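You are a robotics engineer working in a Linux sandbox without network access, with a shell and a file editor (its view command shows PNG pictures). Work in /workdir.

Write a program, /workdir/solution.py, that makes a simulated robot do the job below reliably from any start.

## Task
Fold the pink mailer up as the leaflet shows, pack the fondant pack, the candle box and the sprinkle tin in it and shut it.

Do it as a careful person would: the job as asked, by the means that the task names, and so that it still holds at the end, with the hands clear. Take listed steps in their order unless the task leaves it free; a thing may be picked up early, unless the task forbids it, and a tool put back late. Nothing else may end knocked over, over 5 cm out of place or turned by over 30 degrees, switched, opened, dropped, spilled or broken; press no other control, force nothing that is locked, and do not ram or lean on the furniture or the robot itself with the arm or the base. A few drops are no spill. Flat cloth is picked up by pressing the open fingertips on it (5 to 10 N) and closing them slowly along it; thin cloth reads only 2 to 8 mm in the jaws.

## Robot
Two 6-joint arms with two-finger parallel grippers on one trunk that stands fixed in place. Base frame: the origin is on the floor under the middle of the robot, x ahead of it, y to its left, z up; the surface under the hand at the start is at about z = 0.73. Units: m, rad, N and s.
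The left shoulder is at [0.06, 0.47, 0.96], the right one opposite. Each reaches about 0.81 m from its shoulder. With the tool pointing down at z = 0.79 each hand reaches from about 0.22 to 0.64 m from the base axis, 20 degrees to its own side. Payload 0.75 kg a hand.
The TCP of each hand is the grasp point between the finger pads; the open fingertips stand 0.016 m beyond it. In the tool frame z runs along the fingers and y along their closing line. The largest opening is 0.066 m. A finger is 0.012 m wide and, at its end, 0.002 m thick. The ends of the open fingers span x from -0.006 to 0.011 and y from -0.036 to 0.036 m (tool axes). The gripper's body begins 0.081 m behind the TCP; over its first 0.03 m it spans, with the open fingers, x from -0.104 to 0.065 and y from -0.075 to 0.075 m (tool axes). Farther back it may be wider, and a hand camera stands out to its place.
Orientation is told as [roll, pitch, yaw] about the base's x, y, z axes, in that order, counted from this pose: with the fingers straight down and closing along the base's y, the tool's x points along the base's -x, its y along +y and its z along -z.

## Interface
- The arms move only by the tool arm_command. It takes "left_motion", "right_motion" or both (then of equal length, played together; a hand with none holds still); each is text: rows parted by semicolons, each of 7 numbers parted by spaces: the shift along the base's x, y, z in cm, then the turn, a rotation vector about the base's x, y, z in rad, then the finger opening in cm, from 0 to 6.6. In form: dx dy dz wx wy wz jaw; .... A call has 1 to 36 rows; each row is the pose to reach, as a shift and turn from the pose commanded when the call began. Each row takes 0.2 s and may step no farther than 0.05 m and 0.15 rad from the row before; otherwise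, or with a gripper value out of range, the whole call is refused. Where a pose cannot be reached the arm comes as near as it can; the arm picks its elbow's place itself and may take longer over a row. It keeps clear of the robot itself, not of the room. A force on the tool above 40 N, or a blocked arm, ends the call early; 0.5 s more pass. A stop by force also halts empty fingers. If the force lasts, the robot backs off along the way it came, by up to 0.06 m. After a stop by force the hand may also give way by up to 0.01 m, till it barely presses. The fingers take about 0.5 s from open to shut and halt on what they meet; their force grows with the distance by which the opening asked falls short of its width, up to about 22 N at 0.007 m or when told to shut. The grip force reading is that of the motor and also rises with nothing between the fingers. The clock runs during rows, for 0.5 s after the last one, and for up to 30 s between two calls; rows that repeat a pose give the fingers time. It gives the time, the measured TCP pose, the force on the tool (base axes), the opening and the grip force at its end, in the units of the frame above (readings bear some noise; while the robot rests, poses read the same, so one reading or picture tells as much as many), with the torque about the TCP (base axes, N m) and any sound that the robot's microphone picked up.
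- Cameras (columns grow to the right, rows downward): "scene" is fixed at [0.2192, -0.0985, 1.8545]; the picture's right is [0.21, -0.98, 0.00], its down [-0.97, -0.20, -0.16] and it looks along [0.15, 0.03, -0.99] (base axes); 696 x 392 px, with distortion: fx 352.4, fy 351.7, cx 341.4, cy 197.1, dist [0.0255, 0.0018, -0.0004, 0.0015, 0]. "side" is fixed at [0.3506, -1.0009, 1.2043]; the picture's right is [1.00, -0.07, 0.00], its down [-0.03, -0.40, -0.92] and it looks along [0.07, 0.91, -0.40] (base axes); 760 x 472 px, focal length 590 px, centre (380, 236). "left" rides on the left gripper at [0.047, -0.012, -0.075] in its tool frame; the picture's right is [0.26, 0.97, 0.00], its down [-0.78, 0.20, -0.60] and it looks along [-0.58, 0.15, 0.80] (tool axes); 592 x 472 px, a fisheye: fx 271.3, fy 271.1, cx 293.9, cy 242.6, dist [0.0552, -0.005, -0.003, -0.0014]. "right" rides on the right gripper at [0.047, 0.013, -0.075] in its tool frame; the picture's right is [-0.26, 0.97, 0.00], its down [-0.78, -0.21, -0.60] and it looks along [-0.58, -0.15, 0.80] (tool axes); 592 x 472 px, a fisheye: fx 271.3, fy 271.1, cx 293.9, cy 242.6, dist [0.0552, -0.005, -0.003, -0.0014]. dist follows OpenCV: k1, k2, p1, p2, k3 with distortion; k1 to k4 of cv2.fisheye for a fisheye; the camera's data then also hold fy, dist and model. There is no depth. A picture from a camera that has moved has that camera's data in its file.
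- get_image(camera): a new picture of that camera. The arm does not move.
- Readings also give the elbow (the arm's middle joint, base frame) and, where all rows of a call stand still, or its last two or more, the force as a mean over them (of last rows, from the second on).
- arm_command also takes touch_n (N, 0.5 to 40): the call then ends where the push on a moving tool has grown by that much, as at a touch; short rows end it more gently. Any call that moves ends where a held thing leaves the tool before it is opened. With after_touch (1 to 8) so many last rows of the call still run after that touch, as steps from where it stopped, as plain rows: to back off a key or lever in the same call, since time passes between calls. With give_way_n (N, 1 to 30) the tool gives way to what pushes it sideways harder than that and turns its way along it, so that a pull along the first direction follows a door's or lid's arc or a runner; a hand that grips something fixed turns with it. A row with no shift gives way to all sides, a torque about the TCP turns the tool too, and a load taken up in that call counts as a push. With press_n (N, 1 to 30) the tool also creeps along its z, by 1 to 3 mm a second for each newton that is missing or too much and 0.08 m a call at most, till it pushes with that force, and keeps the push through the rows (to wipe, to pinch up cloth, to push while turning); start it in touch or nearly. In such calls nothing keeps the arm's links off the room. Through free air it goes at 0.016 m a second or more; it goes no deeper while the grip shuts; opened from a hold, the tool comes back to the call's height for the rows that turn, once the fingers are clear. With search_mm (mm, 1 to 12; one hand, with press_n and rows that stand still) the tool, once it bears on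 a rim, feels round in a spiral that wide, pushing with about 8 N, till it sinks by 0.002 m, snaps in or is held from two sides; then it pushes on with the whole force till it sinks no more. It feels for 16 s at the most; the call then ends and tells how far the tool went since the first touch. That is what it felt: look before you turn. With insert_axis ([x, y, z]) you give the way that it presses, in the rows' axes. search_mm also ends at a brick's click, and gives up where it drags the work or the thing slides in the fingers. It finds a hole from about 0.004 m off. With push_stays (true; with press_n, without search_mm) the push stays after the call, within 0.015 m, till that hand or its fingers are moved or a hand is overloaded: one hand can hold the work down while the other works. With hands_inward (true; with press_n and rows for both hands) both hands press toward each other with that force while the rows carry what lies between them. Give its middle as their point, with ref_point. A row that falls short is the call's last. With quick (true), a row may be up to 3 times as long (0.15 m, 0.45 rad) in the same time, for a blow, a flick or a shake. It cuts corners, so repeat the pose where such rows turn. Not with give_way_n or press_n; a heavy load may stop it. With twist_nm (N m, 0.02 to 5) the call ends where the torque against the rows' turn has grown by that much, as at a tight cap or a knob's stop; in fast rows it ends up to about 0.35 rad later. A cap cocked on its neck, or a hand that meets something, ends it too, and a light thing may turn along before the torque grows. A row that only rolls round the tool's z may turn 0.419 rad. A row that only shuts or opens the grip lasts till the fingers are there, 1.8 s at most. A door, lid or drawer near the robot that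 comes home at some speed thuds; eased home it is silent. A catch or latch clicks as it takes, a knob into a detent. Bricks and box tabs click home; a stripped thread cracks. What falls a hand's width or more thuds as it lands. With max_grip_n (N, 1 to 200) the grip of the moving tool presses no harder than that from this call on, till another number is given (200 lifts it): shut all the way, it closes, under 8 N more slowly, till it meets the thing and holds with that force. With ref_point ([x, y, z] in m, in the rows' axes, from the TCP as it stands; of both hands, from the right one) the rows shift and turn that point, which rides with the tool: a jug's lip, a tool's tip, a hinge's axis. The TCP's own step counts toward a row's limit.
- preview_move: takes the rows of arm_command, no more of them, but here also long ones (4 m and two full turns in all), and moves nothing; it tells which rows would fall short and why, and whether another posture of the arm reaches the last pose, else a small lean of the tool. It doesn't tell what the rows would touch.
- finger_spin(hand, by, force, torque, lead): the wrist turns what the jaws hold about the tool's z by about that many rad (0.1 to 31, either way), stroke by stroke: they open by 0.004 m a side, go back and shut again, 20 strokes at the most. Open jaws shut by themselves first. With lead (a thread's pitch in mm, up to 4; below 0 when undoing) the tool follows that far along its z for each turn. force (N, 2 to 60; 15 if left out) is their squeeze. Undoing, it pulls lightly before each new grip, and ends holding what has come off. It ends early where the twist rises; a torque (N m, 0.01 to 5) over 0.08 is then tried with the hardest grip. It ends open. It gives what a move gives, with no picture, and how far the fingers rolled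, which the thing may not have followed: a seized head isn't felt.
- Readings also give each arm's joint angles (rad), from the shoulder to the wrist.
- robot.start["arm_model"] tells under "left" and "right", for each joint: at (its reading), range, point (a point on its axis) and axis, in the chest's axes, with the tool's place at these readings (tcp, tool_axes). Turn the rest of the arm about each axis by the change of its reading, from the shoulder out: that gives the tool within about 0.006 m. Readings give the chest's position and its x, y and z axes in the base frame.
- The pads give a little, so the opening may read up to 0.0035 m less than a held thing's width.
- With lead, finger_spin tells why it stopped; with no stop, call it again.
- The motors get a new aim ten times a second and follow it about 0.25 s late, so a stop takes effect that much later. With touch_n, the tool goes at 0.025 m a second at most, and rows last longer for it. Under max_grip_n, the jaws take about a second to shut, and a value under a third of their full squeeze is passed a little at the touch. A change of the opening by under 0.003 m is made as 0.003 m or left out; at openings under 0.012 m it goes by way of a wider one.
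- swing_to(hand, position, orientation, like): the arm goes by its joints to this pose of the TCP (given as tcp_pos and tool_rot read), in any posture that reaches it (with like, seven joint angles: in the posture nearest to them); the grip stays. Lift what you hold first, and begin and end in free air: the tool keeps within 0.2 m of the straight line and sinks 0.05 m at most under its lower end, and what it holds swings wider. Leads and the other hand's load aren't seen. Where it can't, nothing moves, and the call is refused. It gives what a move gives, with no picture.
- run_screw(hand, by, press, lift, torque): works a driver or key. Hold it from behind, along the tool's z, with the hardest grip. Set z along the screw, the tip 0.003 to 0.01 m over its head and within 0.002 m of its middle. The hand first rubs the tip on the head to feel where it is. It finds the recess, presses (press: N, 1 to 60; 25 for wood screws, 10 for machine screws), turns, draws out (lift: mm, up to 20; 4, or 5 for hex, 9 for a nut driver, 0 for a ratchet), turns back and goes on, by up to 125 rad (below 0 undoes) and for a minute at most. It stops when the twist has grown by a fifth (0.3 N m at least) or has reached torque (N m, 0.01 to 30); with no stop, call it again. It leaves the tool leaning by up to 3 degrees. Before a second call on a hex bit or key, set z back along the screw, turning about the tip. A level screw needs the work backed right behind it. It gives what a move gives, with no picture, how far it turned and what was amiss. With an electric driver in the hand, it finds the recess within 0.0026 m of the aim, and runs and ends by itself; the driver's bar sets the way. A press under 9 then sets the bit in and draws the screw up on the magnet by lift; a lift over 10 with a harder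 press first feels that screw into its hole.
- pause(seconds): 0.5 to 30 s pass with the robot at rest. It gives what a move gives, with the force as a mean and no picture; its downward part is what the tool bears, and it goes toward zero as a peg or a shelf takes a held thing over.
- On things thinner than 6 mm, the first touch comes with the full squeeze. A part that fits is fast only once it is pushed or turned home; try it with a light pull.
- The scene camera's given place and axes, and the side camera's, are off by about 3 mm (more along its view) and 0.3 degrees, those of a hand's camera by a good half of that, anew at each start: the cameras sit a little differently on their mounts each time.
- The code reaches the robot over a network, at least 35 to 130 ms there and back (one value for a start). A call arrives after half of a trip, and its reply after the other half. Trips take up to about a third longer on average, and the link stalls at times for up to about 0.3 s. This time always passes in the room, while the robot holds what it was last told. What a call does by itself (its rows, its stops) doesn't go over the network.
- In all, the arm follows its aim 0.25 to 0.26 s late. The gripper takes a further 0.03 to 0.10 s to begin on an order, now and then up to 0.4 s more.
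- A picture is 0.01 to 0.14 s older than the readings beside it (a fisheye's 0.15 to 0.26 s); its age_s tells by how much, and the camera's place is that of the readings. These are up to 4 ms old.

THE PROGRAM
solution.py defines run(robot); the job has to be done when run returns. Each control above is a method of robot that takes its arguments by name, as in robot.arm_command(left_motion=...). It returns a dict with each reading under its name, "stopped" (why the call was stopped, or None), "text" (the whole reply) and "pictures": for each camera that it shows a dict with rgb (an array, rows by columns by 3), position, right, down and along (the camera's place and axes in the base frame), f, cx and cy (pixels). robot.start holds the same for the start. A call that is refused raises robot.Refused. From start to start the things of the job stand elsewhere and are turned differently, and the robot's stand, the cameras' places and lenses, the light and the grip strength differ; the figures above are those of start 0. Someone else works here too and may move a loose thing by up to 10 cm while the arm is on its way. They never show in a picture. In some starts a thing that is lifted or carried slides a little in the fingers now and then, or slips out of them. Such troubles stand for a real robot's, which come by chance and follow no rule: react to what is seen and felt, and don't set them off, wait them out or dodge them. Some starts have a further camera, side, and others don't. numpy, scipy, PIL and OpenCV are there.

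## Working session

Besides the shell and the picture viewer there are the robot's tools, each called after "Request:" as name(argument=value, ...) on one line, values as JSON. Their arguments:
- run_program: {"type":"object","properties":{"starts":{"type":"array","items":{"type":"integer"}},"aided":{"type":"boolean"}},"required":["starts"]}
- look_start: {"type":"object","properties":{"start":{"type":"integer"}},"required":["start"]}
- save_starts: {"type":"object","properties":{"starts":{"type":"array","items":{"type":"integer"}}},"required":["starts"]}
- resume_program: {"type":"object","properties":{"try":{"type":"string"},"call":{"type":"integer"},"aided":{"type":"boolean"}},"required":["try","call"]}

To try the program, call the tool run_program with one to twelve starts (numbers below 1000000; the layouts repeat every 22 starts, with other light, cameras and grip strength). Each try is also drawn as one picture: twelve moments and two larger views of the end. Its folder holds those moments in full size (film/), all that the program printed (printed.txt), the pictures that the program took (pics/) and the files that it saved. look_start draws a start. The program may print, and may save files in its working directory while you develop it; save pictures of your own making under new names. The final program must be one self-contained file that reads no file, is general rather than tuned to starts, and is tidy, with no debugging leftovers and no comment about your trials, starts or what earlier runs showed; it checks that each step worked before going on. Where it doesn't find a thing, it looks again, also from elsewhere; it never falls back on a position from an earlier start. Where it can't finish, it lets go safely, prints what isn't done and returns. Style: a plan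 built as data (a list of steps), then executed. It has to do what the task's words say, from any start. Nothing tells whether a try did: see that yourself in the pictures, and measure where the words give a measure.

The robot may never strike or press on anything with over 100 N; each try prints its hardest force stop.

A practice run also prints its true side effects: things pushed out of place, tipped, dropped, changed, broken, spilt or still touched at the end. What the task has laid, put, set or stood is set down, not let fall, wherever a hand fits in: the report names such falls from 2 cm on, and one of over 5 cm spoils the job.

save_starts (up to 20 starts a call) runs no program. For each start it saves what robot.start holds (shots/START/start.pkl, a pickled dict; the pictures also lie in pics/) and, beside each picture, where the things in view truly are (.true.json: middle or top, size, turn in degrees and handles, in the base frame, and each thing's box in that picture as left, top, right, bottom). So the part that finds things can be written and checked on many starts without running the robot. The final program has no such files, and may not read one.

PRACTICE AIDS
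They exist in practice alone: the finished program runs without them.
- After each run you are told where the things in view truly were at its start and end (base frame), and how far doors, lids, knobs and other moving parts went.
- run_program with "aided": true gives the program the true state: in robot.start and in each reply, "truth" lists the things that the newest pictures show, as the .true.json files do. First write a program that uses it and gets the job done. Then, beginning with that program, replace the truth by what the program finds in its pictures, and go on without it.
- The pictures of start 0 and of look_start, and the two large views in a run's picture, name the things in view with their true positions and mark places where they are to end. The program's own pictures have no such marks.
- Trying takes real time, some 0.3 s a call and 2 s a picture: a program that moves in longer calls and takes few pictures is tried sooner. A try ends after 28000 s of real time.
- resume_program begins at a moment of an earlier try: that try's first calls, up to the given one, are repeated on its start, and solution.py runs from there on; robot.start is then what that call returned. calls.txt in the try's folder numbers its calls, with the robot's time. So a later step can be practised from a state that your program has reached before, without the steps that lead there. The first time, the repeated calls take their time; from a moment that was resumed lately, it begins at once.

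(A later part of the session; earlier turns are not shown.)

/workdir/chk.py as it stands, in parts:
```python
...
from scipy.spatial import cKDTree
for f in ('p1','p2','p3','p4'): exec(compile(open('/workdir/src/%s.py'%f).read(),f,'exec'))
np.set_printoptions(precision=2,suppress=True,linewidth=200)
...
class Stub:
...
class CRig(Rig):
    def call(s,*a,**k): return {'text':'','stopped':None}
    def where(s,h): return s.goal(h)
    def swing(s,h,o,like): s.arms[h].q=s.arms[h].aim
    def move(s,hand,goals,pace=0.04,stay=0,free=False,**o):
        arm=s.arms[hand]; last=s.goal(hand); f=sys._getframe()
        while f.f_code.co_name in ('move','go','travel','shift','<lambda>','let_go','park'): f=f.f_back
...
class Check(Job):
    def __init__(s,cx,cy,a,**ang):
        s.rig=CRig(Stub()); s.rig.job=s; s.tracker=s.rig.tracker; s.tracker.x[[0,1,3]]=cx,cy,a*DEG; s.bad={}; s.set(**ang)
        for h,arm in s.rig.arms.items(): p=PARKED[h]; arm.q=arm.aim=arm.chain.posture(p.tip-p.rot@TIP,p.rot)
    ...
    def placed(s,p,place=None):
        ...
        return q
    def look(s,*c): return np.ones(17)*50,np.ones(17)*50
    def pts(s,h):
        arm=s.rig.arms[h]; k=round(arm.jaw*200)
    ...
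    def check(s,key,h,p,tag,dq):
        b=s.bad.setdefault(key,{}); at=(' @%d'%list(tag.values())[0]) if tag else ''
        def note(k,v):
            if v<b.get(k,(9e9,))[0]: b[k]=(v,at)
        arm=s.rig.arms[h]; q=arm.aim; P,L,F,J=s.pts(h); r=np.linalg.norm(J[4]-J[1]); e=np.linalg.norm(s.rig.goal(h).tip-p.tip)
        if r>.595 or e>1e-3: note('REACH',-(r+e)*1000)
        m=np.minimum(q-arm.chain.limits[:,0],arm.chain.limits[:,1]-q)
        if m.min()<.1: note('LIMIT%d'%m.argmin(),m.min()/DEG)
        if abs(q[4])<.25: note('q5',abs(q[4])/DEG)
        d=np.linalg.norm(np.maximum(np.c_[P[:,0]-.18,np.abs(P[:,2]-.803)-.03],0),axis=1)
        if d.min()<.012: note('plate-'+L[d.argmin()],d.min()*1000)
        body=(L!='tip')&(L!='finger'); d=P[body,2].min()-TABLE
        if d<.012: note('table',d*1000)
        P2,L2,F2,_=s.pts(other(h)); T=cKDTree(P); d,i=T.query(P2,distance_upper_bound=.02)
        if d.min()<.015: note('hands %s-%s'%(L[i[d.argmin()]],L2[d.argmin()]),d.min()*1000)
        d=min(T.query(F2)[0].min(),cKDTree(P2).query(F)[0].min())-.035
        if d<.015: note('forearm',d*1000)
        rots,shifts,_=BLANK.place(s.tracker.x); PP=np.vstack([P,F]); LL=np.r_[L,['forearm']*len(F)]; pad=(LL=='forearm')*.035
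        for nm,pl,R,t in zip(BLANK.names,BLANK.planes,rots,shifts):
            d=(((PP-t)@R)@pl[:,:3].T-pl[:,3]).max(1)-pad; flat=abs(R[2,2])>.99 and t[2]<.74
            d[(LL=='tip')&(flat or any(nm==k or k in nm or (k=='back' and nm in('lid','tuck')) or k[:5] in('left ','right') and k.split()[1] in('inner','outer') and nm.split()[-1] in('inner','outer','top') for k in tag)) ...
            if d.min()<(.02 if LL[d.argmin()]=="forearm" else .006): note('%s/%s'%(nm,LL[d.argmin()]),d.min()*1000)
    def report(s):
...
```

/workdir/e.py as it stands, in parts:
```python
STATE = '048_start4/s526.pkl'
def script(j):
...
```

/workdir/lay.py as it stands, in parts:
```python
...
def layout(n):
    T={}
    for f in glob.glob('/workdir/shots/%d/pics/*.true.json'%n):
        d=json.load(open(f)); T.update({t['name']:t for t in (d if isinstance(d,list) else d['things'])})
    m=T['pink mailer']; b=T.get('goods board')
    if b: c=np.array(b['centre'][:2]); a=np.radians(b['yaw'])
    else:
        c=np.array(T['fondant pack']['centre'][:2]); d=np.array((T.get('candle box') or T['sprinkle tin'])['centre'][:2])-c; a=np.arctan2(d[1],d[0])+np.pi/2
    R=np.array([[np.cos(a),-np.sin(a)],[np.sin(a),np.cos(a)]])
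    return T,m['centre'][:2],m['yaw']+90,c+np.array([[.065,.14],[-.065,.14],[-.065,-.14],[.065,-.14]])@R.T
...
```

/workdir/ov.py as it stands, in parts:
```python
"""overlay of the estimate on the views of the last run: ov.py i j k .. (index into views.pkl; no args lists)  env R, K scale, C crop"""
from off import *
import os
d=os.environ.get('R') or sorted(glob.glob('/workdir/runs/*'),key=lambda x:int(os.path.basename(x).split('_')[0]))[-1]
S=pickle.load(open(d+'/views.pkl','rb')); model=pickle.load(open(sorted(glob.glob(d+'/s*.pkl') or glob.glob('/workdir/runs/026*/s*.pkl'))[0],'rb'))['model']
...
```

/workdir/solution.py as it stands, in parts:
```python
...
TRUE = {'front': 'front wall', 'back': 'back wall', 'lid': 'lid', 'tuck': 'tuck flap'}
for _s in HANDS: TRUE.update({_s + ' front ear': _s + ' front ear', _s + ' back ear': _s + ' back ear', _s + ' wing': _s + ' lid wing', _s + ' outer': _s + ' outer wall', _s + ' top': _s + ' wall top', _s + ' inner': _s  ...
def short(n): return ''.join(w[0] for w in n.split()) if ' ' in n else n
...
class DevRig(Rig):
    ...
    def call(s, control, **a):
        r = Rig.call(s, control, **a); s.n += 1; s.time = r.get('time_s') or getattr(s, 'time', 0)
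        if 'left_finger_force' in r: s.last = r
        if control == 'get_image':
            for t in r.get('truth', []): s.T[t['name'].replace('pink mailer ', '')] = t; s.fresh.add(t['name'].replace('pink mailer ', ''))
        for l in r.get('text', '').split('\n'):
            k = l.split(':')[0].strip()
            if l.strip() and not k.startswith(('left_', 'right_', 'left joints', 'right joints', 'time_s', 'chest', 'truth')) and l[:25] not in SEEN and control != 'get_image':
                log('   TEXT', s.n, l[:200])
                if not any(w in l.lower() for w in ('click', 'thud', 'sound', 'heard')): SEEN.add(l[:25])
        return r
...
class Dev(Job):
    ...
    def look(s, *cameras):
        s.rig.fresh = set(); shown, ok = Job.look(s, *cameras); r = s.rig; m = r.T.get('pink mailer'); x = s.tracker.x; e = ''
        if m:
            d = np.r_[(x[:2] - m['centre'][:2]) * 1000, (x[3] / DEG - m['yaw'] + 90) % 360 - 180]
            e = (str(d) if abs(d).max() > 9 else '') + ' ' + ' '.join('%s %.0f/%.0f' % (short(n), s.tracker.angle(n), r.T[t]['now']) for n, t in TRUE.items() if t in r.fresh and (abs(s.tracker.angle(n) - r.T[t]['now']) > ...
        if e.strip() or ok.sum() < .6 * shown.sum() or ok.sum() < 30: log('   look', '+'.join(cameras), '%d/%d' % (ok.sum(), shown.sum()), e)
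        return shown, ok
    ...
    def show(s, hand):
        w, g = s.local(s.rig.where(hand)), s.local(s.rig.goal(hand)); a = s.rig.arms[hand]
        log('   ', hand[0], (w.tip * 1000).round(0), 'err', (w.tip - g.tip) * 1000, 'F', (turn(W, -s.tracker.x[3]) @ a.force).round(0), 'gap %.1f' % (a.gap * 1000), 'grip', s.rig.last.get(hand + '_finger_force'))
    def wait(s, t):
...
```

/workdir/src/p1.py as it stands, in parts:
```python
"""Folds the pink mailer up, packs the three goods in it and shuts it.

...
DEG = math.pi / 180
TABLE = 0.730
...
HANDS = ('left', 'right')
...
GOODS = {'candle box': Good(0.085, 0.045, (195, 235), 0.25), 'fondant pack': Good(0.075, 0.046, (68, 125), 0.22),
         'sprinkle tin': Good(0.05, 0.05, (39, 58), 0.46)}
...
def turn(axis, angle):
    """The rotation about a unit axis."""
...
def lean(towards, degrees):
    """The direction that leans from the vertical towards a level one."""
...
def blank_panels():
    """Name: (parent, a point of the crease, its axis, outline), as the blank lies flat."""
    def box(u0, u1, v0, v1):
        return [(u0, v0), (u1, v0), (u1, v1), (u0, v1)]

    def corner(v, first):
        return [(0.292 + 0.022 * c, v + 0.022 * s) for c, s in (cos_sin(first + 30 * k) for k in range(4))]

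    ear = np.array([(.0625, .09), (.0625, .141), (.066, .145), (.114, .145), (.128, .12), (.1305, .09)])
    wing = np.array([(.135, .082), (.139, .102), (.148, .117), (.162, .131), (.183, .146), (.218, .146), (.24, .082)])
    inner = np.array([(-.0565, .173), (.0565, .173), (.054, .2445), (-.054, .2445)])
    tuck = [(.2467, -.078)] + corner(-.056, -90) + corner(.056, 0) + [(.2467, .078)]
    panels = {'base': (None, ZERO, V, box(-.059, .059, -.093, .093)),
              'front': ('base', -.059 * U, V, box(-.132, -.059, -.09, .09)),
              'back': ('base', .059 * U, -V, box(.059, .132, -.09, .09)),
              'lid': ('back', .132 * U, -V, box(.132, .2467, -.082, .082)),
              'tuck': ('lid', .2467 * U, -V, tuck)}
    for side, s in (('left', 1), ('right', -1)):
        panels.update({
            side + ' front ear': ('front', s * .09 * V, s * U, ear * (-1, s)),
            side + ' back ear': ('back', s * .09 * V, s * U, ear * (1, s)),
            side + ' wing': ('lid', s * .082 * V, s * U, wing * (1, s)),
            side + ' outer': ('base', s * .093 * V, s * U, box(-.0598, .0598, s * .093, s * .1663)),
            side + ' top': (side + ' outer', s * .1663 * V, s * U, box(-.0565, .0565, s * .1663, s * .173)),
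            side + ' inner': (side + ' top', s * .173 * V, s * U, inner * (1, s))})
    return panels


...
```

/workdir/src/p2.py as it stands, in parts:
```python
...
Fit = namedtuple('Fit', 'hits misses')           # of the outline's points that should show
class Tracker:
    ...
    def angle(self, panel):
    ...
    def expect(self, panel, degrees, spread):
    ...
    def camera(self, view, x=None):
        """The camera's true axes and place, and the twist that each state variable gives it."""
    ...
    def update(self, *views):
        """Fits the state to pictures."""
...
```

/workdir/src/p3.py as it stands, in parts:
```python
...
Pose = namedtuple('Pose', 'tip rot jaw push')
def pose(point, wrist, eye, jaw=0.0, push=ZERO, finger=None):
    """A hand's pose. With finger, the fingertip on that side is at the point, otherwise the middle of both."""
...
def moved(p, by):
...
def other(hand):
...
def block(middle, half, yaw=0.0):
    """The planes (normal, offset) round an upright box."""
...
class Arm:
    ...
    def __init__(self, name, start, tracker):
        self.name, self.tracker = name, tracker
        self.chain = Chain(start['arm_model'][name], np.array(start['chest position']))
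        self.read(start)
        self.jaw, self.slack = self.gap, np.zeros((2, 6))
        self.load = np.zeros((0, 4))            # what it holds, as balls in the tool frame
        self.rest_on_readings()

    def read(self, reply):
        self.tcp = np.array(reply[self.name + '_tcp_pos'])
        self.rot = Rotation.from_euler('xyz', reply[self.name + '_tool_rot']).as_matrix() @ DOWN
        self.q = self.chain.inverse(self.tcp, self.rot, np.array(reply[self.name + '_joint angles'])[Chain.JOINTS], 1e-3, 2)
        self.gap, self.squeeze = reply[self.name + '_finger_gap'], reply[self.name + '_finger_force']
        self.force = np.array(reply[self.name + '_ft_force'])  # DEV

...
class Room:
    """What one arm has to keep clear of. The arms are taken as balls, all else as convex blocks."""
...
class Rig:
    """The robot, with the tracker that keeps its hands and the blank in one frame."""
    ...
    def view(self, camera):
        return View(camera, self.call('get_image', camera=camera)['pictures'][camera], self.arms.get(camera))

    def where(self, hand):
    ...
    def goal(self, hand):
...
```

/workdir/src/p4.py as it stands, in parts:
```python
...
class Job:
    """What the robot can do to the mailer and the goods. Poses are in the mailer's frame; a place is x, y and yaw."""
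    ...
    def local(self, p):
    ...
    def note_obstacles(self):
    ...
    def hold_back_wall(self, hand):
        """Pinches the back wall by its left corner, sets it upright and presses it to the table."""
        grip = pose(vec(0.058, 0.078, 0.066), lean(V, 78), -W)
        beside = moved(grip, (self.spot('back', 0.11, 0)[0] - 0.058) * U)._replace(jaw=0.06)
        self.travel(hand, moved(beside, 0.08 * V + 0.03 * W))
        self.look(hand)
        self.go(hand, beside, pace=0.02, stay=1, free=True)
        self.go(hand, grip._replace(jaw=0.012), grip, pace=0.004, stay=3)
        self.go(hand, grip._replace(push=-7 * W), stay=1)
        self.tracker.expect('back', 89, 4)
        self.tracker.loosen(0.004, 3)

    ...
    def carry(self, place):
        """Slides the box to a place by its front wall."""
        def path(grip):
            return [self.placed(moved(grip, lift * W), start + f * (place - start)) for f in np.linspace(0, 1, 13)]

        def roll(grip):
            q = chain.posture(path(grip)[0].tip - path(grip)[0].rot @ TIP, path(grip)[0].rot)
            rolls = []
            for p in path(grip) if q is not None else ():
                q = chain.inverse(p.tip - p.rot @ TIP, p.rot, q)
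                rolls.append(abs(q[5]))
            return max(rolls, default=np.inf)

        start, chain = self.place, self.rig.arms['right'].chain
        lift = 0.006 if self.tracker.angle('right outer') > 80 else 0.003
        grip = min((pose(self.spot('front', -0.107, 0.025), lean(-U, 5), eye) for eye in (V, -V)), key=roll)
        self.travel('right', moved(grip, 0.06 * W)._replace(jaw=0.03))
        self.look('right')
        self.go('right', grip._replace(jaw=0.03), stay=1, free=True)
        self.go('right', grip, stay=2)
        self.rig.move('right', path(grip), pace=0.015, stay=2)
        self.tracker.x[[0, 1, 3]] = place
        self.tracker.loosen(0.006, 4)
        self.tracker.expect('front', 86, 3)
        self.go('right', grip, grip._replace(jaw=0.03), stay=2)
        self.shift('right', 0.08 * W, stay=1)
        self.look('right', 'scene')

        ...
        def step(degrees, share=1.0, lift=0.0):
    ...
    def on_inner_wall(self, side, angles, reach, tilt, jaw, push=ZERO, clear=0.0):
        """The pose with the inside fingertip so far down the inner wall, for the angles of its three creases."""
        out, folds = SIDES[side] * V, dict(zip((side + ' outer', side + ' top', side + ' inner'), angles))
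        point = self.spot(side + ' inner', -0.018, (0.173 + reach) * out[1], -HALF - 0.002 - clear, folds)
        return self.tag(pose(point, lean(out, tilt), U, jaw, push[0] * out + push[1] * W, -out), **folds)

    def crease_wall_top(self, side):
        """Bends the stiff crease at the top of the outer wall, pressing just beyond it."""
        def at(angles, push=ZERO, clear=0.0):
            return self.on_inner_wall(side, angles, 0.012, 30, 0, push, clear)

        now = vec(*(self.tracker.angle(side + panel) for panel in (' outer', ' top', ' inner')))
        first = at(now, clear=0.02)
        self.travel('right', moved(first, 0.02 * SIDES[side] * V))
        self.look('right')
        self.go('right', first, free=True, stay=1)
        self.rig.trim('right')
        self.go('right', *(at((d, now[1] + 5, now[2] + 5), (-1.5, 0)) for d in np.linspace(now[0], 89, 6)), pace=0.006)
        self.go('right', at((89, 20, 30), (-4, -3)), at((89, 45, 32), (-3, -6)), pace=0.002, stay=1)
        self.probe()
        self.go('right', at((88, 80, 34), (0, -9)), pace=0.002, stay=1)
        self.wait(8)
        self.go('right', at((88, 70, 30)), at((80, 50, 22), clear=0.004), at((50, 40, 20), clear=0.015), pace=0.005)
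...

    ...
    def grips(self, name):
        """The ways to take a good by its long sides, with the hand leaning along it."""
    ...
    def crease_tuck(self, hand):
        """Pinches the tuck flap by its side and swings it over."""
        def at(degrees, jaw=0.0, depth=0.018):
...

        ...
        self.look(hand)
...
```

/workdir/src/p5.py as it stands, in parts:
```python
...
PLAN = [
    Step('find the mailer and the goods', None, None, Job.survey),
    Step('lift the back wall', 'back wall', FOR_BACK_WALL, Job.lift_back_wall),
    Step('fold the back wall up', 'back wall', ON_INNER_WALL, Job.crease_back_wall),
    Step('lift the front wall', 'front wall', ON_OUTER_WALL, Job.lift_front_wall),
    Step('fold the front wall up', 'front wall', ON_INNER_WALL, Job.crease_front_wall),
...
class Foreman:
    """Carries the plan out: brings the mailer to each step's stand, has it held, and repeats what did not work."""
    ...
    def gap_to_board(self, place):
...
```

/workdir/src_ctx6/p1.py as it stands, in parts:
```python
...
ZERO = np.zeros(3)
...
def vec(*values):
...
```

```bash
cd /workdir && cat > src/dev.py <<'EOF'


# ---------------------------------------------------------------- dev harness
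import pickle, os, traceback
np.set_printoptions(precision=1, suppress=True, linewidth=200)
LOG = open('log.txt', 'w')
def log(*a): print(*a, file=LOG, flush=True)
TRUE = {'front': 'front wall', 'back': 'back wall', 'lid': 'lid', 'tuck': 'tuck flap'}
for _s in HANDS: TRUE.update({_s + ' front ear': _s + ' front ear', _s + ' back ear': _s + ' back ear', _s + ' wing': _s + ' lid wing', _s + ' outer': _s + ' outer wall', _s + ' top': _s + ' wall top', _s + ' inner': _s + ' inner wall'})
def short(n): return ''.join(w[0] for w in n.split()) if ' ' in n else n
SEEN = set()
HOLDS = [None] + [s.hold for s in PLAN]
class DevRig(Rig):
    n = 0; verbose = False; time = 0
    def call(s, control, **a):
        r = Rig.call(s, control, **a); s.n += 1; s.time = r.get('time_s') or s.time
        if control == 'get_image':
            for t in r.get('truth', []): s.T[t['name'].replace('pink mailer ', '')] = t; s.fresh.add(t['name'].replace('pink mailer ', ''))
        elif 'left_ft_force' in r:
            f = max(np.linalg.norm(r[h + '_ft_force']) for h in HANDS)
            if f > 34 and f > getattr(s, 'top', 0) + 2: log('   FORCE', s.n, [np.array(r[h + '_ft_force']).round() for h in HANDS]); s.top = f
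        for l in r.get('text', '').split('\n'):
            k = l.split(':')[0].strip()
            if l.strip() and not k.startswith(('left_', 'right_', 'left joints', 'right joints', 'time_s', 'chest', 'truth')) and l[:25] not in SEEN and control != 'get_image':
                if not l.startswith(('ok', 'done', 'moved')): log('   TEXT', s.n, l[:160])
                if not any(w in l.lower() for w in ('click', 'thud', 'sound', 'heard', 'stop')): SEEN.add(l[:25])
        return r
    def view(s, camera):
        v = Rig.view(s, camera); arm = s.arms.get(camera)
        s.saved.append(dict(n=s.n, camera=camera, picture={**v.picture, 'rgb': cv2.imencode('.png', v.rgb)[1]}, arm=arm and dict(q=arm.q, tcp=arm.tcp, rot=arm.rot, gap=arm.gap), x=s.tracker.x.copy(), cov=s.tracker.cov.copy(), T={k: t for k, t in s.T.items() if k in s.fresh}))
        return v
class Dev(Job):
    watch = ()
    def __init__(s, robot, state=None):
        if state:
            S = pickle.load(open('/workdir/runs/' + state, 'rb')); robot.start['arm_model'] = S['model']; robot.start.setdefault('chest position', S['chest'])
            for k, v in S['read'].items(): robot.start.setdefault(k, v)
        Job.__init__(s, robot); r = s.rig; r.__class__ = DevRig; r.T = {}; r.fresh = set(); r.saved = []; s.start = robot.start; s.boss = DevForeman(s); s.said = {}
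        if state:
            s.tracker.x[:], s.tracker.cov = S['x'], S['cov']; r.n = S['n']; r.T = S['T']; s.__dict__.update(S['job']); s.holding = HOLDS[S.get('holding', 0)]; s.boss.stand = S.get('stand'); s.note_obstacles(); s.said = {}
            for h in HANDS: r.arms[h].__dict__.update(S['arms'][h]); r.arms[h].order = Pose(*r.arms[h].order)
    def mark(s, name):
        r = s.rig
        pickle.dump(dict(model=s.start['arm_model'], chest=s.start['chest position'], read={k: v for k, v in s.start.items() if k.startswith(('left_', 'right_'))}, x=s.tracker.x, cov=s.tracker.cov, n=r.n, T=r.T,
                         job={k: v for k, v in s.__dict__.items() if k not in ('rig', 'tracker', 'start', 'boss', 'holding')}, holding=HOLDS.index(s.holding), stand=s.boss.stand,
                         arms={h: {k: tuple(v) if k == 'order' else v for k, v in a.__dict__.items() if k not in ('tracker', 'chain')} for h, a in r.arms.items()}), open('s%d.pkl' % r.n, 'wb'))
        log('== s%d t=%.0f' % (r.n, r.time), name); r.top = 0
    def truth(s, pics=('side',), tag=''):
        r = s.rig; r.fresh = set()
        if not r.T: return
        for c in pics:
            try: r.call('get_image', camera=c)
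            except r.robot.Refused: r.call('get_image', camera='scene')
        out = []; m = r.T.get('pink mailer')
        def say(k, v, tol, text):
            if k in r.fresh and np.abs(np.subtract(v, s.said.get(k, 0))).max() > tol: out.append(text); s.said[k] = v
        if m: say('pink mailer', [*m['centre'][:2], m['yaw'] / 500, m['tilt'] / 100], .003, '(%.3f %.3f %d%s)' % (*m['centre'][:2], m['yaw'] + 90, ' tilt %d' % m['tilt'] if m['tilt'] else ''))
        for n, t in TRUE.items():
            if t in r.T: say(t, r.T[t]['now'], 3.5, '%s=%.0f' % (short(n), r.T[t]['now']))
        for n in (*GOODS, 'goods board'):
            if n in r.T and m:
                c = np.array(r.T[n]['centre']); l = turn(W, -(m['yaw'] + 90) * DEG) @ (c - (*m['centre'][:2], TABLE)); inside = abs(l[0]) < .06 and abs(l[1]) < .095
                s.said.setdefault(n, c)
                say(n, c, .003, '%s %s%s yaw %d tilt %d' % (n[:4], 'IN' * int(inside), ((l if inside else c) * 1000).round(), r.T[n].get('yaw', 0) - (m['yaw'] + 90) * inside, r.T[n].get('tilt', 0)))
        if out: log('   TRUE' + tag, ' '.join(out))
    def compare(s, what, fit=None):
        r = s.rig; m = r.T.get('pink mailer'); x = s.tracker.x; e = ''
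        if m and 'pink mailer' in r.fresh:
            d = np.r_[(x[:2] - m['centre'][:2]) * 1000, (x[3] / DEG - m['yaw'] + 90) % 360 - 180]
            e = (str(d) if abs(d).max() > 9 or abs(d[2]) > 4 else '') + ' ' + ' '.join('%s %.0f/%.0f' % (short(n), s.tracker.angle(n), r.T[t]['now']) for n, t in TRUE.items() if t in r.fresh and (abs(s.tracker.angle(n) - r.T[t]['now']) > 6 and not (n.split()[-1] in ('top', 'inner', 'ear') and r.T[n.split()[0] + ' wall top']['now'] > 70) or n in s.watch))
        if e.strip() or fit and (fit.hits < 1.5 * fit.misses or fit.hits < 20): log('   %s@%d' % (what, r.n), '%d/%d' % fit if fit else '', e)
    def look(s, *cameras):
        s.rig.fresh = set(); fit = Job.look(s, *cameras); s.compare('look ' + '+'.join(c[0] for c in cameras), fit); return fit
    def measure(s, panel, *a, **k):
        s.rig.fresh = set(); d = Job.measure(s, panel, *a, **k); w = s.watch; s.watch = (*w, panel); s.compare('measure'); s.watch = w
        if not s.rig.T: log('   measure', short(panel), round(d))
        return d
    def find_mailer(s):
        s.rig.fresh = set(); Job.find_mailer(s); s.compare('find')
    def sight(s, view, name):
        p = Job.sight(s, view, name); t = s.rig.T.get(name)
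        if s.board is not None: log('   sight', name[:4], view.camera[0], None if p is None else (np.r_[(p[:2] - t['centre'][:2]) * 1000, (p[2] / DEG - t.get('yaw', 0) + 90) % 180 - 90] if t else (p * (1000, 1000, 1 / DEG)).round()))
        return p
    def go(s, hand, *poses, **o):
        Job.go(s, hand, *poses, **o)
        if s.rig.verbose and (np.any(poses[-1].push) or o.get('pace', 1) < .015): s.show(hand)
    def show(s, hand):
        w, g = s.local(s.rig.where(hand)), s.local(s.rig.goal(hand)); a = s.rig.arms[hand]
        log('   ', hand[0], (w.tip * 1000).round(0), 'err', (w.tip - g.tip) * 1000, 'F', (turn(W, -s.tracker.x[3]) @ a.force).round(0), 'gap %.1f' % (a.gap * 1000), 'grip', a.squeeze)
    def wait(s, t):
        Job.wait(s, t); s.truth(tag='@wait')
    def probe(s, hand='right'):
        s.truth(tag='@probe')
        if s.rig.verbose: s.show(hand)
    def drag(s, *a): log('   drag', (np.array(a) * 1000).round()); Job.drag(s, *a); s.truth(())
    def swivel(s, a): log('   swivel'); Job.swivel(s, a); s.truth()
    def carry(s, p): log('   carry', (p * (1000, 1000, 1 / DEG)).round()); Job.carry(s, p); s.truth()
class Stop(Exception): pass
class DevForeman(Foreman):
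    fails = 0; most = 99
    def do(s, step):
        j = s.job; j.mark('%d %s' % (PLAN.index(step), step.name))
        try: Foreman.do(s, step)
        except (Failed, j.rig.robot.Refused) as e:
            log('   FAILED@%d' % j.rig.n, str(e)[:200], [f.name + ':%d' % f.lineno for f in traceback.extract_tb(e.__traceback__)[2:-1] if f.name not in ('go', 'move', 'call')][-3:]); j.truth(('side', 'scene')); s.fails += 1
            if s.fails > s.most: raise Stop()
            raise
        j.truth()
def run(robot):
    j = Dev(robot, STATE)
    try: script(j); j.mark('end')
    except Stop: log('STOP')
    except Failed as e: log('FAILED', e, traceback.format_exc().split('\n')[-6:-2:2])
    except Exception: log(traceback.format_exc()[-900:])
    finally: pickle.dump(j.rig.saved, open('views.pkl', 'wb'))
EOF
cat > build.sh <<'EOF'
cd /workdir; cat src/p1.py src/p2.py src/p3.py src/p4.py src/p5.py src/dev.py e.py > solution.py; python3 -m py_compile solution.py
EOF
cat off.py ov.py | head -70; python3 -m pyflakes --version 2>&1 | head -1
```

```text
"""offline helpers"""
import pickle,json,glob,time,sys,types
exec(open('/workdir/src/p1.py').read()); exec(open('/workdir/src/p2.py').read())
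np.set_printoptions(precision=1,suppress=True,linewidth=200)
def armof(o,h,model):
    a=types.SimpleNamespace(chain=Chain(model[h],vec(0,0,.96)),tcp=np.array(o[h+'_tcp_pos']),rot=Rotation.from_euler('xyz',o[h+'_tool_rot']).as_matrix()@DOWN)
    a.q=a.chain.inverse(a.tcp,a.rot,np.array(o[h+'_joint angles'])[Chain.JOINTS],1e-3,2); return a
def draw(t,v,k=2,x=None):
    px,n,j=t.outline(v,t.x if x is None else x); im=(255*(v.rgb[:,:,::-1]/255.)**.75).astype(np.uint8); im[v.hidden>0]//=2
    im=cv2.resize(im,None,fx=k,fy=k,interpolation=cv2.INTER_CUBIC)
    for p in px: cv2.circle(im,tuple(np.round((p+.5)*k-.5).astype(int)),1,(0,255,0),-1)
    return cv2.rotate(im,cv2.ROTATE_180) if v.chain else im
"""overlay of the estimate on the views of the last run: ov.py i j k .. (index into views.pkl; no args lists)  env R, K scale, C crop"""
from off import *
import os
d=os.environ.get('R') or sorted(glob.glob('/workdir/runs/*'),key=lambda x:int(os.path.basename(x).split('_')[0]))[-1]
S=pickle.load(open(d+'/views.pkl','rb')); model=pickle.load(open(sorted(glob.glob(d+'/s*.pkl') or glob.glob('/workdir/runs/026*/s*.pkl'))[0],'rb'))['model']
def getview(s):
    a=s['arm'] and types.SimpleNamespace(chain=Chain(model[s['camera']],vec(0,0,.96)),**s['arm'])
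    return View(s['camera'],s['picture'],a)
if __name__=='__main__':
    if len(sys.argv)<2: print(' '.join('%d:%s@%d'%(i,s['camera'],s['n']) for i,s in enumerate(S))); sys.exit()
    k=float(os.environ.get('K',1)); ims=[]
    for i in map(int,sys.argv[1:]):
        s=S[i]; t=Tracker(); t.x,t.cov=s['x'].copy(),s['cov'].copy(); v=getview(s)
        if not os.environ.get('PRE'): t.update(v)
        im=draw(t,v,k)
        if v.chain:
            im=cv2.rotate(im,cv2.ROTATE_180); e=t.x[t.mounts[v.camera]]; g=s['arm'].get('gap',.066)
            for y in (-g/2,g/2):
                for x in (-.001,.0085):
                    p=v.pixels((vec(x,y,.016)-v.position-e[:3])@from_rotvec(e[3:])@v.rot); cv2.circle(im,tuple(np.round((p+.5)*k-.5).astype(int)),1,(0,255,255),-1)
            im=cv2.rotate(im,cv2.ROTATE_180)
        if os.environ.get('C'): c=[int(int(a)*k) for a in os.environ['C'].split(',')]; im=im[c[1]:c[3],c[0]:c[2]]
        cv2.putText(im,'%d %s'%(i,v.camera),(3,14),0,.5,(0,255,255),1); ims.append(im)
    H=max(i.shape[0] for i in ims); Wd=max(i.shape[1] for i in ims); ims=[cv2.copyMakeBorder(i,0,H-i.shape[0],0,Wd-i.shape[1],0) for i in ims]; c=max(1,min(len(ims),1400//Wd))
    while len(ims)%c: ims.append(0*ims[0])
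    cv2.imwrite('v/a.png',np.vstack([np.hstack(ims[k:k+c]) for k in range(0,len(ims),c)]))
python3.13: No module named pyflakes
```

```bash
cd /workdir && python3 - <<'EOF'
import re
s=open('chk.py').read()
s=s.replace("for f in ('p1','p2','p3','p4')","for f in ('p1','p2','p3','p4','p5')")
s=s.replace("""        s.rig=CRig(Stub()); s.rig.job=s; s.tracker=s.rig.tracker;""","""        Job.__init__(s,Stub()); s.rig.__class__=CRig; s.rig.job=s; s.quick=False;""")
s=s.replace("""    def look(s,*c): return np.ones(17)*50,np.ones(17)*50
""","""    def look(s,*c): return Fit(50,0)
    def find_mailer(s): pass
    def find_goods(s,*n): s.note_obstacles()
    def sight(s,view,name): return s.goods[name]
    def require_load(s,*a): pass
    def measure(s,panel,low,high,*a):
        d={('back',36):23,('back',90):80,('front',50):42,('front',95):84}.get((panel,high)) or {'ear':90,'inner':13,'outer':44,'top':50,'tuck':76,'wing':93,'lid':91}[panel.split()[-1]]
        s.tracker.expect(panel,d,1); return d
    def probe(s,*a): s.rig.clicks+=1
""")
s=s.replace("""    def where(s,h): return s.goal(h)
""","""    def where(s,h): return s.goal(h)
    def view(s,c): return None
    def anchor(s,*a): pass
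""")
s=s.replace("""        b=s.bad.setdefault(key,{}); at=""","""        b=s.bad.setdefault(key,{}); at=""")
s=s.replace("""        P2,L2,F2,_=s.pts(other(h));""","""        for nm,(gx,gy,ga) in s.goods.items():
            if nm in s.packed: continue
            pl=block(vec(gx,gy,TABLE),(GOODS[nm].length/2,GOODS[nm].width/2,.025),ga); d=(P@pl[:,:3].T-pl[:,3]).max(1)
            if d.min()<.012 and not key.startswith(('pick','pack')) or d.min()<.002 and L[d.argmin()]!='tip': note(nm[:4]+'/'+L[d.argmin()],d.min()*1000)
        if s.board is not None and not key.startswith('pick'):
            pl=block(vec(*s.board[:2],TABLE),BOARD,s.board[2]); d=(P@pl[:,:3].T-pl[:,3]).max(1)
            if d.min()<.008: note('board/'+L[d.argmin()],d.min()*1000)
        if s.quick: return
        P2,L2,F2,_=s.pts(other(h));""")
open('chk.py','w').write(s)
EOF
cat > c3.py <<'EOF'
"""whole plan on a layout, ideal execution"""
from chk import *
import lay,time
def make(n):
    T,c,a,B=lay.layout(n); j=Check(*c,a)
    for g in GOODS:
        if g in T: j.goods[g]=vec(*T[g]['centre'][:2],T[g].get('yaw',0)*DEG)
    j.board=vec(*B.mean(0),math.atan2(*(B[0]-B[1])[::-1])); j.note_obstacles()
    def sight(v,g,top): return j.placed(pose(ZERO,W,U)).tip
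    j.tracker.sight=sight
    return j
if __name__=='__main__':
  for n in map(int,sys.argv[2:]):
    j=make(n); j.quick=sys.argv[1]=='q'; f=Foreman(j); print('#',n,j.place*(1,1,1/DEG),list(k[:4] for k in j.goods)); st=None
    for step in PLAN[1:]:
        if step.arguments and step.work is Job.pack and step.arguments[0] not in j.goods: continue
        try: f.do(step)
        except Failed as e: print('  FAILED',step.name,e)
        if f.stand[0]!=st: st=f.stand[0]; print(' >',st,(f.stand[1]*(1000,1000,1/DEG)).round(),'gap %.0f'%(1000*f.gap_to_board(j.place)))
        j.report()
EOF
time python3 c3.py f 4
```

```text
# 4 [ 0.37 -0.27  1.  ] ['cand', 'fond', 'spri']
 > back wall [ 348. -270.    1.] gap 110
  press_on:182 l q5 14
  raise_edge:306 r left wing/tip 3 @15
  raise_edge:307 r left wing/tip -1 @62; hands rail-d405 5 @62
  raise_edge:309 r left wing/tip -1 @49
  raise_edge:310 r back/tip 5; left back ear/tip -1; left wing/tip 1
  release:84 l q5 14
  crease_back_wall:339 r tuck/finger -1 @23
 > front wall [ 401. -270.    1.] gap 103
  slide:221 r lid/eye -0
  raise_edge:310 r front/tip -0
 > right ears [ 400. -270.   10.] gap 104
  crease_ear:391 r right back ear/finger 3 @0; right wing/d405 2 @124
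  crease_ear:394 r right wing/d405 6 @135
  crease_ear:391 r right front ear/finger -1 @13
 > right wall [ 400. -270.   35.] gap 125
  carry:265 r front/tip 5; front/finger 6
  carry:266 r front/tip -1
  carry:267 r front/tip -1
  carry:271 r front/tip -0
  carry:272 r front/tip -0
  raise_edge:310 r right inner/tip 1
  raise_outer_wall:435 r right inner/tip 4
  hold_back_wall:206 l left wing/finger 1
  hold_back_wall:207 l back/tip -1; lid/tip -1; left back ear/finger -1; left wing/tip -1
  hold_back_wall:208 l left back ear/finger 1
  crease_wall_top:451 r right inner/tip -1; right inner/finger 2
  crease_wall_top:453 r right inner/finger -1 @44
  crease_wall_top:455 r right inner/finger -1 @44
  roll_wall_over:477 r right front ear/tip 2 @87
  roll_wall_over:479 r right front ear/tip -1 @87; right outer/tip 1; right inner/tip -1; right front ear/finger 5; right back ear/finger 5; right outer/finger -1; right top/finger 0; right inner/finger -1
  roll_wall_over:481 r right front ear/finger -1; right back ear/finger 5; right outer/tip -1; right top/finger -0; right inner/finger -1
  roll_wall_over:484 r right front ear/finger -1; right back ear/finger 5; right outer/tip -1; right top/finger -0; right inner/finger -1
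  roll_wall_over:486 r right front ear/finger -1; right back ear/finger 5; right outer/tip -1; right top/finger -0; right inner/finger -1
  roll_wall_over:487 r right inner/finger -1; right inner/tip -1
 > left side [ 360. -210.  193.] gap 173
  let_go_of_back_wall:214 l back/tip -0; lid/tip 2; left back ear/finger -0; left wing/finger 2
  carry:266 r front/tip -1
  carry:267 r front/tip -1; lid/d405 -1; tuck/d405 -1; right wing/d405 6; right wing/rail -0; lid/wrist -1; tuck/wrist -1; lid/finger -1; tuck/forearm -21; back/tip -1; left wing/d405 -1
  carry:271 r front/tip -1
  press_on:182 l right front ear/tip 2; right outer/tip 3; right top/tip -1; right inner/tip -1
  crease_ear:391 r table 8 @152; left back ear/finger 6 @0; left top/rail 5 @152; left inner/rail 6 @152; left outer/rail 5 @152
  crease_ear:394 r table 8 @152; left front ear/eye 4 @152; left outer/rail 5 @152; left top/rail 5 @152; left inner/rail 5 @152
  crease_ear:391 r left front ear/finger -1 @13; front/finger 4 @152
  raise_edge:310 r left inner/tip 1
  raise_outer_wall:435 r left inner/tip 4
  crease_wall_top:453 r left inner/finger -1 @44
  crease_wall_top:455 r left inner/finger -1 @44
  roll_wall_over:477 r left front ear/tip 2 @87
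  roll_wall_over:479 r left front ear/tip -1 @87; tuck/forearm 3; left outer/tip 1; left inner/tip -1; left back ear/finger 5; left outer/finger -1; left top/finger 0; left inner/finger -1
  roll_wall_over:481 r tuck/forearm 8; left front ear/tip 3; left back ear/finger 5; left outer/tip -1; left top/finger -0; left inner/finger -1; left front ear/finger -1
  roll_wall_over:484 r tuck/forearm 10; left front ear/finger -1; left back ear/finger 4; left outer/tip -1; left top/finger -0; left inner/finger -1
  roll_wall_over:486 r tuck/forearm 10; left front ear/finger -1; left back ear/finger 4; left outer/tip -1; left top/finger -0; left inner/finger -1
  roll_wall_over:487 r tuck/forearm 10; left inner/finger -1; left inner/tip -1
 > packing [ 320. -130.  300.] gap 102
  release:84 l right front ear/tip 3; right outer/tip 3; right top/tip -1; right inner/tip -1
  carry:266 r front/tip -1
  carry:267 r front/tip -1; right top/finger 6; right front ear/tip -1; right outer/tip -1; right top/tip -1; right inner/tip -1; tuck/forearm 20; right wing/eye -1
  carry:271 r front/tip -1
  pack:552 l plate-rail 12; front/finger 3
  pack:555 l plate-rail 12; front/finger 3
  pack:548 l LIMIT5 1
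  pack:551 l LIMIT5 1
  pack:552 l LIMIT5 2; front/finger 3
  pack:555 l LIMIT5 2; front/finger 3
  pack:557 l LIMIT5 1
  FAILED pack the sprinkle tin the left arm cannot reach [0.61 0.07 0.81]
 > lid [ 335. -175.  353.] gap 149
  carry:266 r front/tip -1
  carry:267 r front/tip -1
  carry:271 r front/tip -1
  press_on:182 r right front ear/tip 2; right outer/tip 1; right top/tip -1; right inner/tip 3
  crease_tuck:579 l left wing/finger -1 @130
  crease_tuck:581 l left wing/finger -1 @130
  release:84 r right front ear/tip 2; right outer/tip 1; right top/tip -1; right inner/tip 3
  press_on:181 l left wing/tip 6
  press_on:182 l left front ear/tip 2; left outer/tip 1; left top/tip -1; left inner/tip 3
  shut_lid:633 r lid/tip -0
real	0m21.861s
user	0m21.651s
sys	0m0.328s
```

```bash
cd /workdir && cat > c4.py <<'EOF'
from c3 import *
j=make(4)
def ease(h,p): return Room(j.rig,h,p.jaw).ease(p)*1000
for L,v,layer,u in ((26,-.031,0,.006),(26,.031,0,.006),(32,0,1,.012)):
  print('lean',L,v)
  for x,y in ((.32,-.13),(.3,-.16),(.35,-.13),(.35,-.16),(.38,-.14)):
    row=[]
    for a in (270,285,300,315,330,353):
        down=pose(vec(u,v,.01+layer*.017),lean(-U,L),W,.046); above=moved(down,(0.1-down.tip[2])*W-.012*U)
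        row.append('/'.join('%4.0f'%min(ease(h,j.placed(p,vec(x,y,a*DEG))) for p in (down,above)) for h in HANDS))
    print((x,y),' | '.join(row))
EOF
python3 c4.py; cat > c5.py <<'EOF'
from c3 import *
for n in range(22):
    j=make(n); out=[]
    for g in j.goods:
        best={}
        for h,p in j.grips(g):
            e=min(Room(j.rig,h,p.jaw).ease(q) for q in (p,moved(p,.055*W-.01*p.rot[:,2])))*1000; best[h]=max(best.get(h,-1e9),e)
        out.append('%s (%.2f %.2f %4.0f) %4.0f/%4.0f'%(g[:4],*j.goods[g][:2],j.goods[g][2]/DEG,max(-99,best['left']),max(-99,best['right'])))
    print(n,' | '.join(out))
EOF
python3 c5.py
```

```text
lean 26 -0.031
(0.32, -0.13)   24/  24 |   14/  15 |   12/  12 |   -3/  -3 | -1000/ -16 | -1000/ -20
(0.3, -0.16)    4/   4 | -1000/  -5 |   -8/  -8 | -1000/ -23 | -1000/ -36 | -1000/ -40
(0.35, -0.13)   27/  54 |   26/  45 |   18/  42 |    1/  27 | -1000/  14 | -1000/  10
(0.35, -0.16) -1000/  54 | -1000/  45 | -1000/  42 | -1000/  27 | -1000/  14 | -1000/  10
(0.38, -0.14) -1000/  70 |    1/  72 | -1000/  66 | -1000/  49 | -1000/  33 | -1000/  33
lean 26 0.031
(0.32, -0.13)   11/  64 |   28/  70 |    4/  64 |   33/  33 |   15/  15 |  -13/ -13
(0.3, -0.16) -1000/  66 |    9/  55 |   16/  46 |   20/  21 |   -5/  -5 | -1000/ -33
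(0.35, -0.13) -1000/  48 |   13/  60 | -1000/  69 |   28/  63 |   24/  34 | -1000/  17
(0.35, -0.16) -1000/  68 | -1000/  75 | -1000/  83 | -1000/  63 | -1000/  34 | -1000/  17
(0.38, -0.14) -1000/  38 | -1000/  52 | -1000/  64 |    2/  76 | -1000/  64 | -1000/  35
lean 32 0
(0.32, -0.13)   40/  55 |   39/  44 |   26/  37 |   19/  19 |   -1/  -1 | -1000/ -17
(0.3, -0.16)   23/  35 |   19/  24 |   17/  17 |   -1/  -1 | -1000/ -21 | -1000/ -37
(0.35, -0.13)   27/  56 |   36/  71 |    9/  61 |   32/  40 |   17/  19 | -1000/  13
(0.35, -0.16) -1000/  75 |    7/  71 |    9/  61 | -1000/  40 | -1000/  19 | -1000/  13
(0.38, -0.14) -1000/  47 |   12/  66 | -1000/  79 |    9/  70 | -1000/  48 | -1000/  31
0 cand (0.30 0.06 -173)   68/ -45 | fond (0.29 0.15  178)   85/ -99 | spri (0.29 0.24 -177)   13/ -99
1 cand (0.33 0.24   63)   71/ -99 | fond (0.41 0.20   54)   99/ -99 | spri (0.49 0.15   59)   52/ -99
2 cand (0.50 0.17 -133)   65/ -99 | fond (0.44 0.24 -142)   87/ -99 | spri (0.38 0.30 -137)   32/ -99
3 cand (0.49 0.06  -90)   62/ -99 | fond (0.40 0.07  -99)   67/  50 | spri (0.31 0.07  -94)   41/  52
4 cand (0.57 0.24   17)   66/ -99 | fond (0.59 0.15    8)   51/ -99 | spri (0.61 0.06   13)  -99/ -99
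5 cand (0.54 0.34  -18)    7/ -99 | fond (0.50 0.26  -27)    4/ -99 | spri (0.47 0.17  -22)   47/ -99
6 cand (0.53 -0.03 -179)  -99/  25 | fond (0.54 0.06  172)   44/ -99 | spri (0.54 0.15  177)   64/ -99
7 cand (0.48 0.21  -41)   22/ -99 | fond (0.41 0.14  -50)   18/ -99 | spri (0.35 0.08  -45)   44/  52
8 cand (0.27 0.12   99)   18/  18 | fond (0.36 0.13   90)   57/  13 | spri (0.45 0.14   95)   49/ -99
9 cand (0.50 0.08 -151)   33/ -99 | fond (0.46 0.16 -160)   75/ -99 | spri (0.43 0.24 -155)   37/ -99
10 cand (0.49 0.08 -109)   45/ -99 | fond (0.41 0.12 -118)   90/ -99 | spri (0.33 0.15 -113)   35/ -99
11 cand (0.25 0.14  118)   15/  15 | fond (0.33 0.17  109)   82/ -99 | spri (0.41 0.21  114)   38/ -99
12 cand (0.55 0.07 -103)    2/ -99 | fond (0.46 0.10 -112)   67/ -99 | spri (0.38 0.13 -107)   41/ -99
13 cand (0.52 -0.04 -153)  -99/  57 | fond (0.49 0.04 -162)   32/  14 | spri (0.45 0.12 -157)   50/ -99
14 cand (0.43 0.09 -125)   66/ -99 | fond (0.36 0.15 -134)   94/ -99 | spri (0.29 0.21 -129)   22/ -99
15 cand (0.53 0.25   20)   61/ -99 | fond (0.55 0.17   11)   72/ -99 | spri (0.58 0.08   16)   29/ -99
16 cand (0.50 0.13  -54)   42/ -99 | fond (0.43 0.08  -63)   36/ -99 | spri (0.35 0.03  -58)   51/  64
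17 cand (0.43 0.18  133)   29/ -99 | fond (0.50 0.24  124)   38/ -99 | spri (0.56 0.29  129)   53/ -99
18 cand (0.48 0.18 -142)   87/ -99 | fond (0.42 0.26 -151)   89/ -99 | spri (0.37 0.33 -146)   32/ -99
19 cand (0.51 0.03 -121)  -99/  26 | fond (0.43 0.08 -130)   56/  15 | spri (0.36 0.13 -125)   39/   1
20 cand (0.27 0.11   92)    6/   6 | fond (0.36 0.11   83)   55/  40 | spri (0.45 0.10   88)   53/ -99
21 cand (0.53 0.23  -28)  -99/ -99 | fond (0.48 0.16  -37)  -99/ -99 | spri (0.43 0.08  -32)   53/  12
```

```bash
cd /workdir && cat > c4.py <<'EOF'
from c3 import *
j=make(4)
def ease(h,p): return Room(j.rig,h,p.jaw).ease(p)*1000
BOX=dict(back=90,front=90,**{s+k:v for s in ('left_','right_') for k,v in dict(outer=90,top=85,inner=95,back_ear=90,front_ear=90).items()})
F=[]
for n in range(22):
    k=make(n); k.set(**BOX); F.append(Foreman(k))
res=[]
for x in (.3,.31,.32,.335,.35):
  for y in (-.1,-.12,-.135,-.15,-.165):
    for a in (260,270,280,305,315):
        e={h:1e9 for h in HANDS}; pl=vec(x,y,a*DEG)
        for L,v,layer,u in ((26,-.031,0,.006),(26,.031,0,.006),(32,0,1,.012)):
            down=pose(vec(u,v,.01+layer*.017),lean(-U,L),W,.046); above=moved(down,(0.1-down.tip[2])*W-.012*U)
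            for h in HANDS: e[h]=min(e[h],*(ease(h,j.placed(p,pl)) for p in (down,above)))
        if min(e.values())>4:
            g=np.array([f.gap_to_board(pl) for f in F])*1000
            res.append((min(e.values()),(x,y,a),e,[(int(i),int(g[i])) for i in np.argsort(g)[:5] if g[i]<25]))
for r in sorted(res,key=lambda r:-r[0]): print('%.0f'%r[0],r[1],r[3])
EOF
python3 c4.py
```

```text
32 (0.335, -0.1, 280) [(16, -7), (7, 23), (13, 24)]
31 (0.35, -0.1, 280) [(16, -5), (13, 11), (6, 21), (19, 22), (3, 23)]
30 (0.335, -0.1, 270) [(16, -5), (13, 19)]
27 (0.35, -0.1, 315) [(16, -28), (3, -4), (7, 1), (13, 6), (6, 8)]
25 (0.335, -0.12, 280) [(16, 7)]
24 (0.32, -0.1, 260) [(16, -3)]
24 (0.32, -0.1, 270) [(16, -5)]
23 (0.31, -0.1, 260) [(16, -2)]
23 (0.335, -0.12, 305) [(16, -8), (7, 19), (3, 20)]
22 (0.35, -0.1, 270) [(16, -5), (13, 6), (6, 22)]
21 (0.32, -0.12, 270) [(16, 9)]
20 (0.335, -0.1, 305) [(16, -25), (3, 1), (7, 5), (0, 14), (6, 20)]
17 (0.32, -0.12, 280) [(16, 5)]
17 (0.32, -0.135, 280) [(16, 17)]
17 (0.32, -0.1, 280) [(16, -9), (7, 21)]
17 (0.35, -0.12, 280) [(16, 9), (13, 18), (6, 24)]
16 (0.35, -0.12, 305) [(16, 0), (6, 18), (13, 19), (3, 19)]
15 (0.335, -0.135, 305) [(16, 4)]
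15 (0.335, -0.1, 260) [(16, -5), (13, 18)]
14 (0.31, -0.1, 270) [(16, -5)]
14 (0.31, -0.12, 270) [(16, 9)]
14 (0.35, -0.12, 315) [(16, -14), (6, 12), (13, 14), (3, 15), (7, 15)]
13 (0.3, -0.1, 260) [(16, -1)]
13 (0.3, -0.12, 260) [(16, 12)]
13 (0.35, -0.1, 305) [(16, -17), (3, 0), (6, 9), (13, 11), (7, 12)]
12 (0.335, -0.12, 315) [(16, -22), (7, 7), (3, 16), (6, 23)]
12 (0.335, -0.1, 315) [(16, -28), (7, -6), (3, -3), (0, 8), (13, 20)]
12 (0.335, -0.12, 270) [(16, 8)]
12 (0.31, -0.135, 270) [(16, 19)]
11 (0.31, -0.12, 260) [(16, 11)]
11 (0.335, -0.135, 280) [(16, 19)]
10 (0.32, -0.1, 305) [(16, -28), (7, -2), (3, 2), (0, 14)]
10 (0.32, -0.12, 305) [(16, -16), (7, 11), (3, 22)]
10 (0.32, -0.135, 305) [(16, -3), (7, 22)]
9 (0.35, -0.135, 305) [(16, 12)]
7 (0.31, -0.1, 280) [(16, -10), (7, 20)]
7 (0.31, -0.12, 280) [(16, 4)]
7 (0.31, -0.135, 280) [(16, 15)]
7 (0.31, -0.15, 280) []
5 (0.32, -0.135, 270) [(16, 19)]
4 (0.35, -0.1, 260) [(16, -7), (13, 4), (6, 15)]
```

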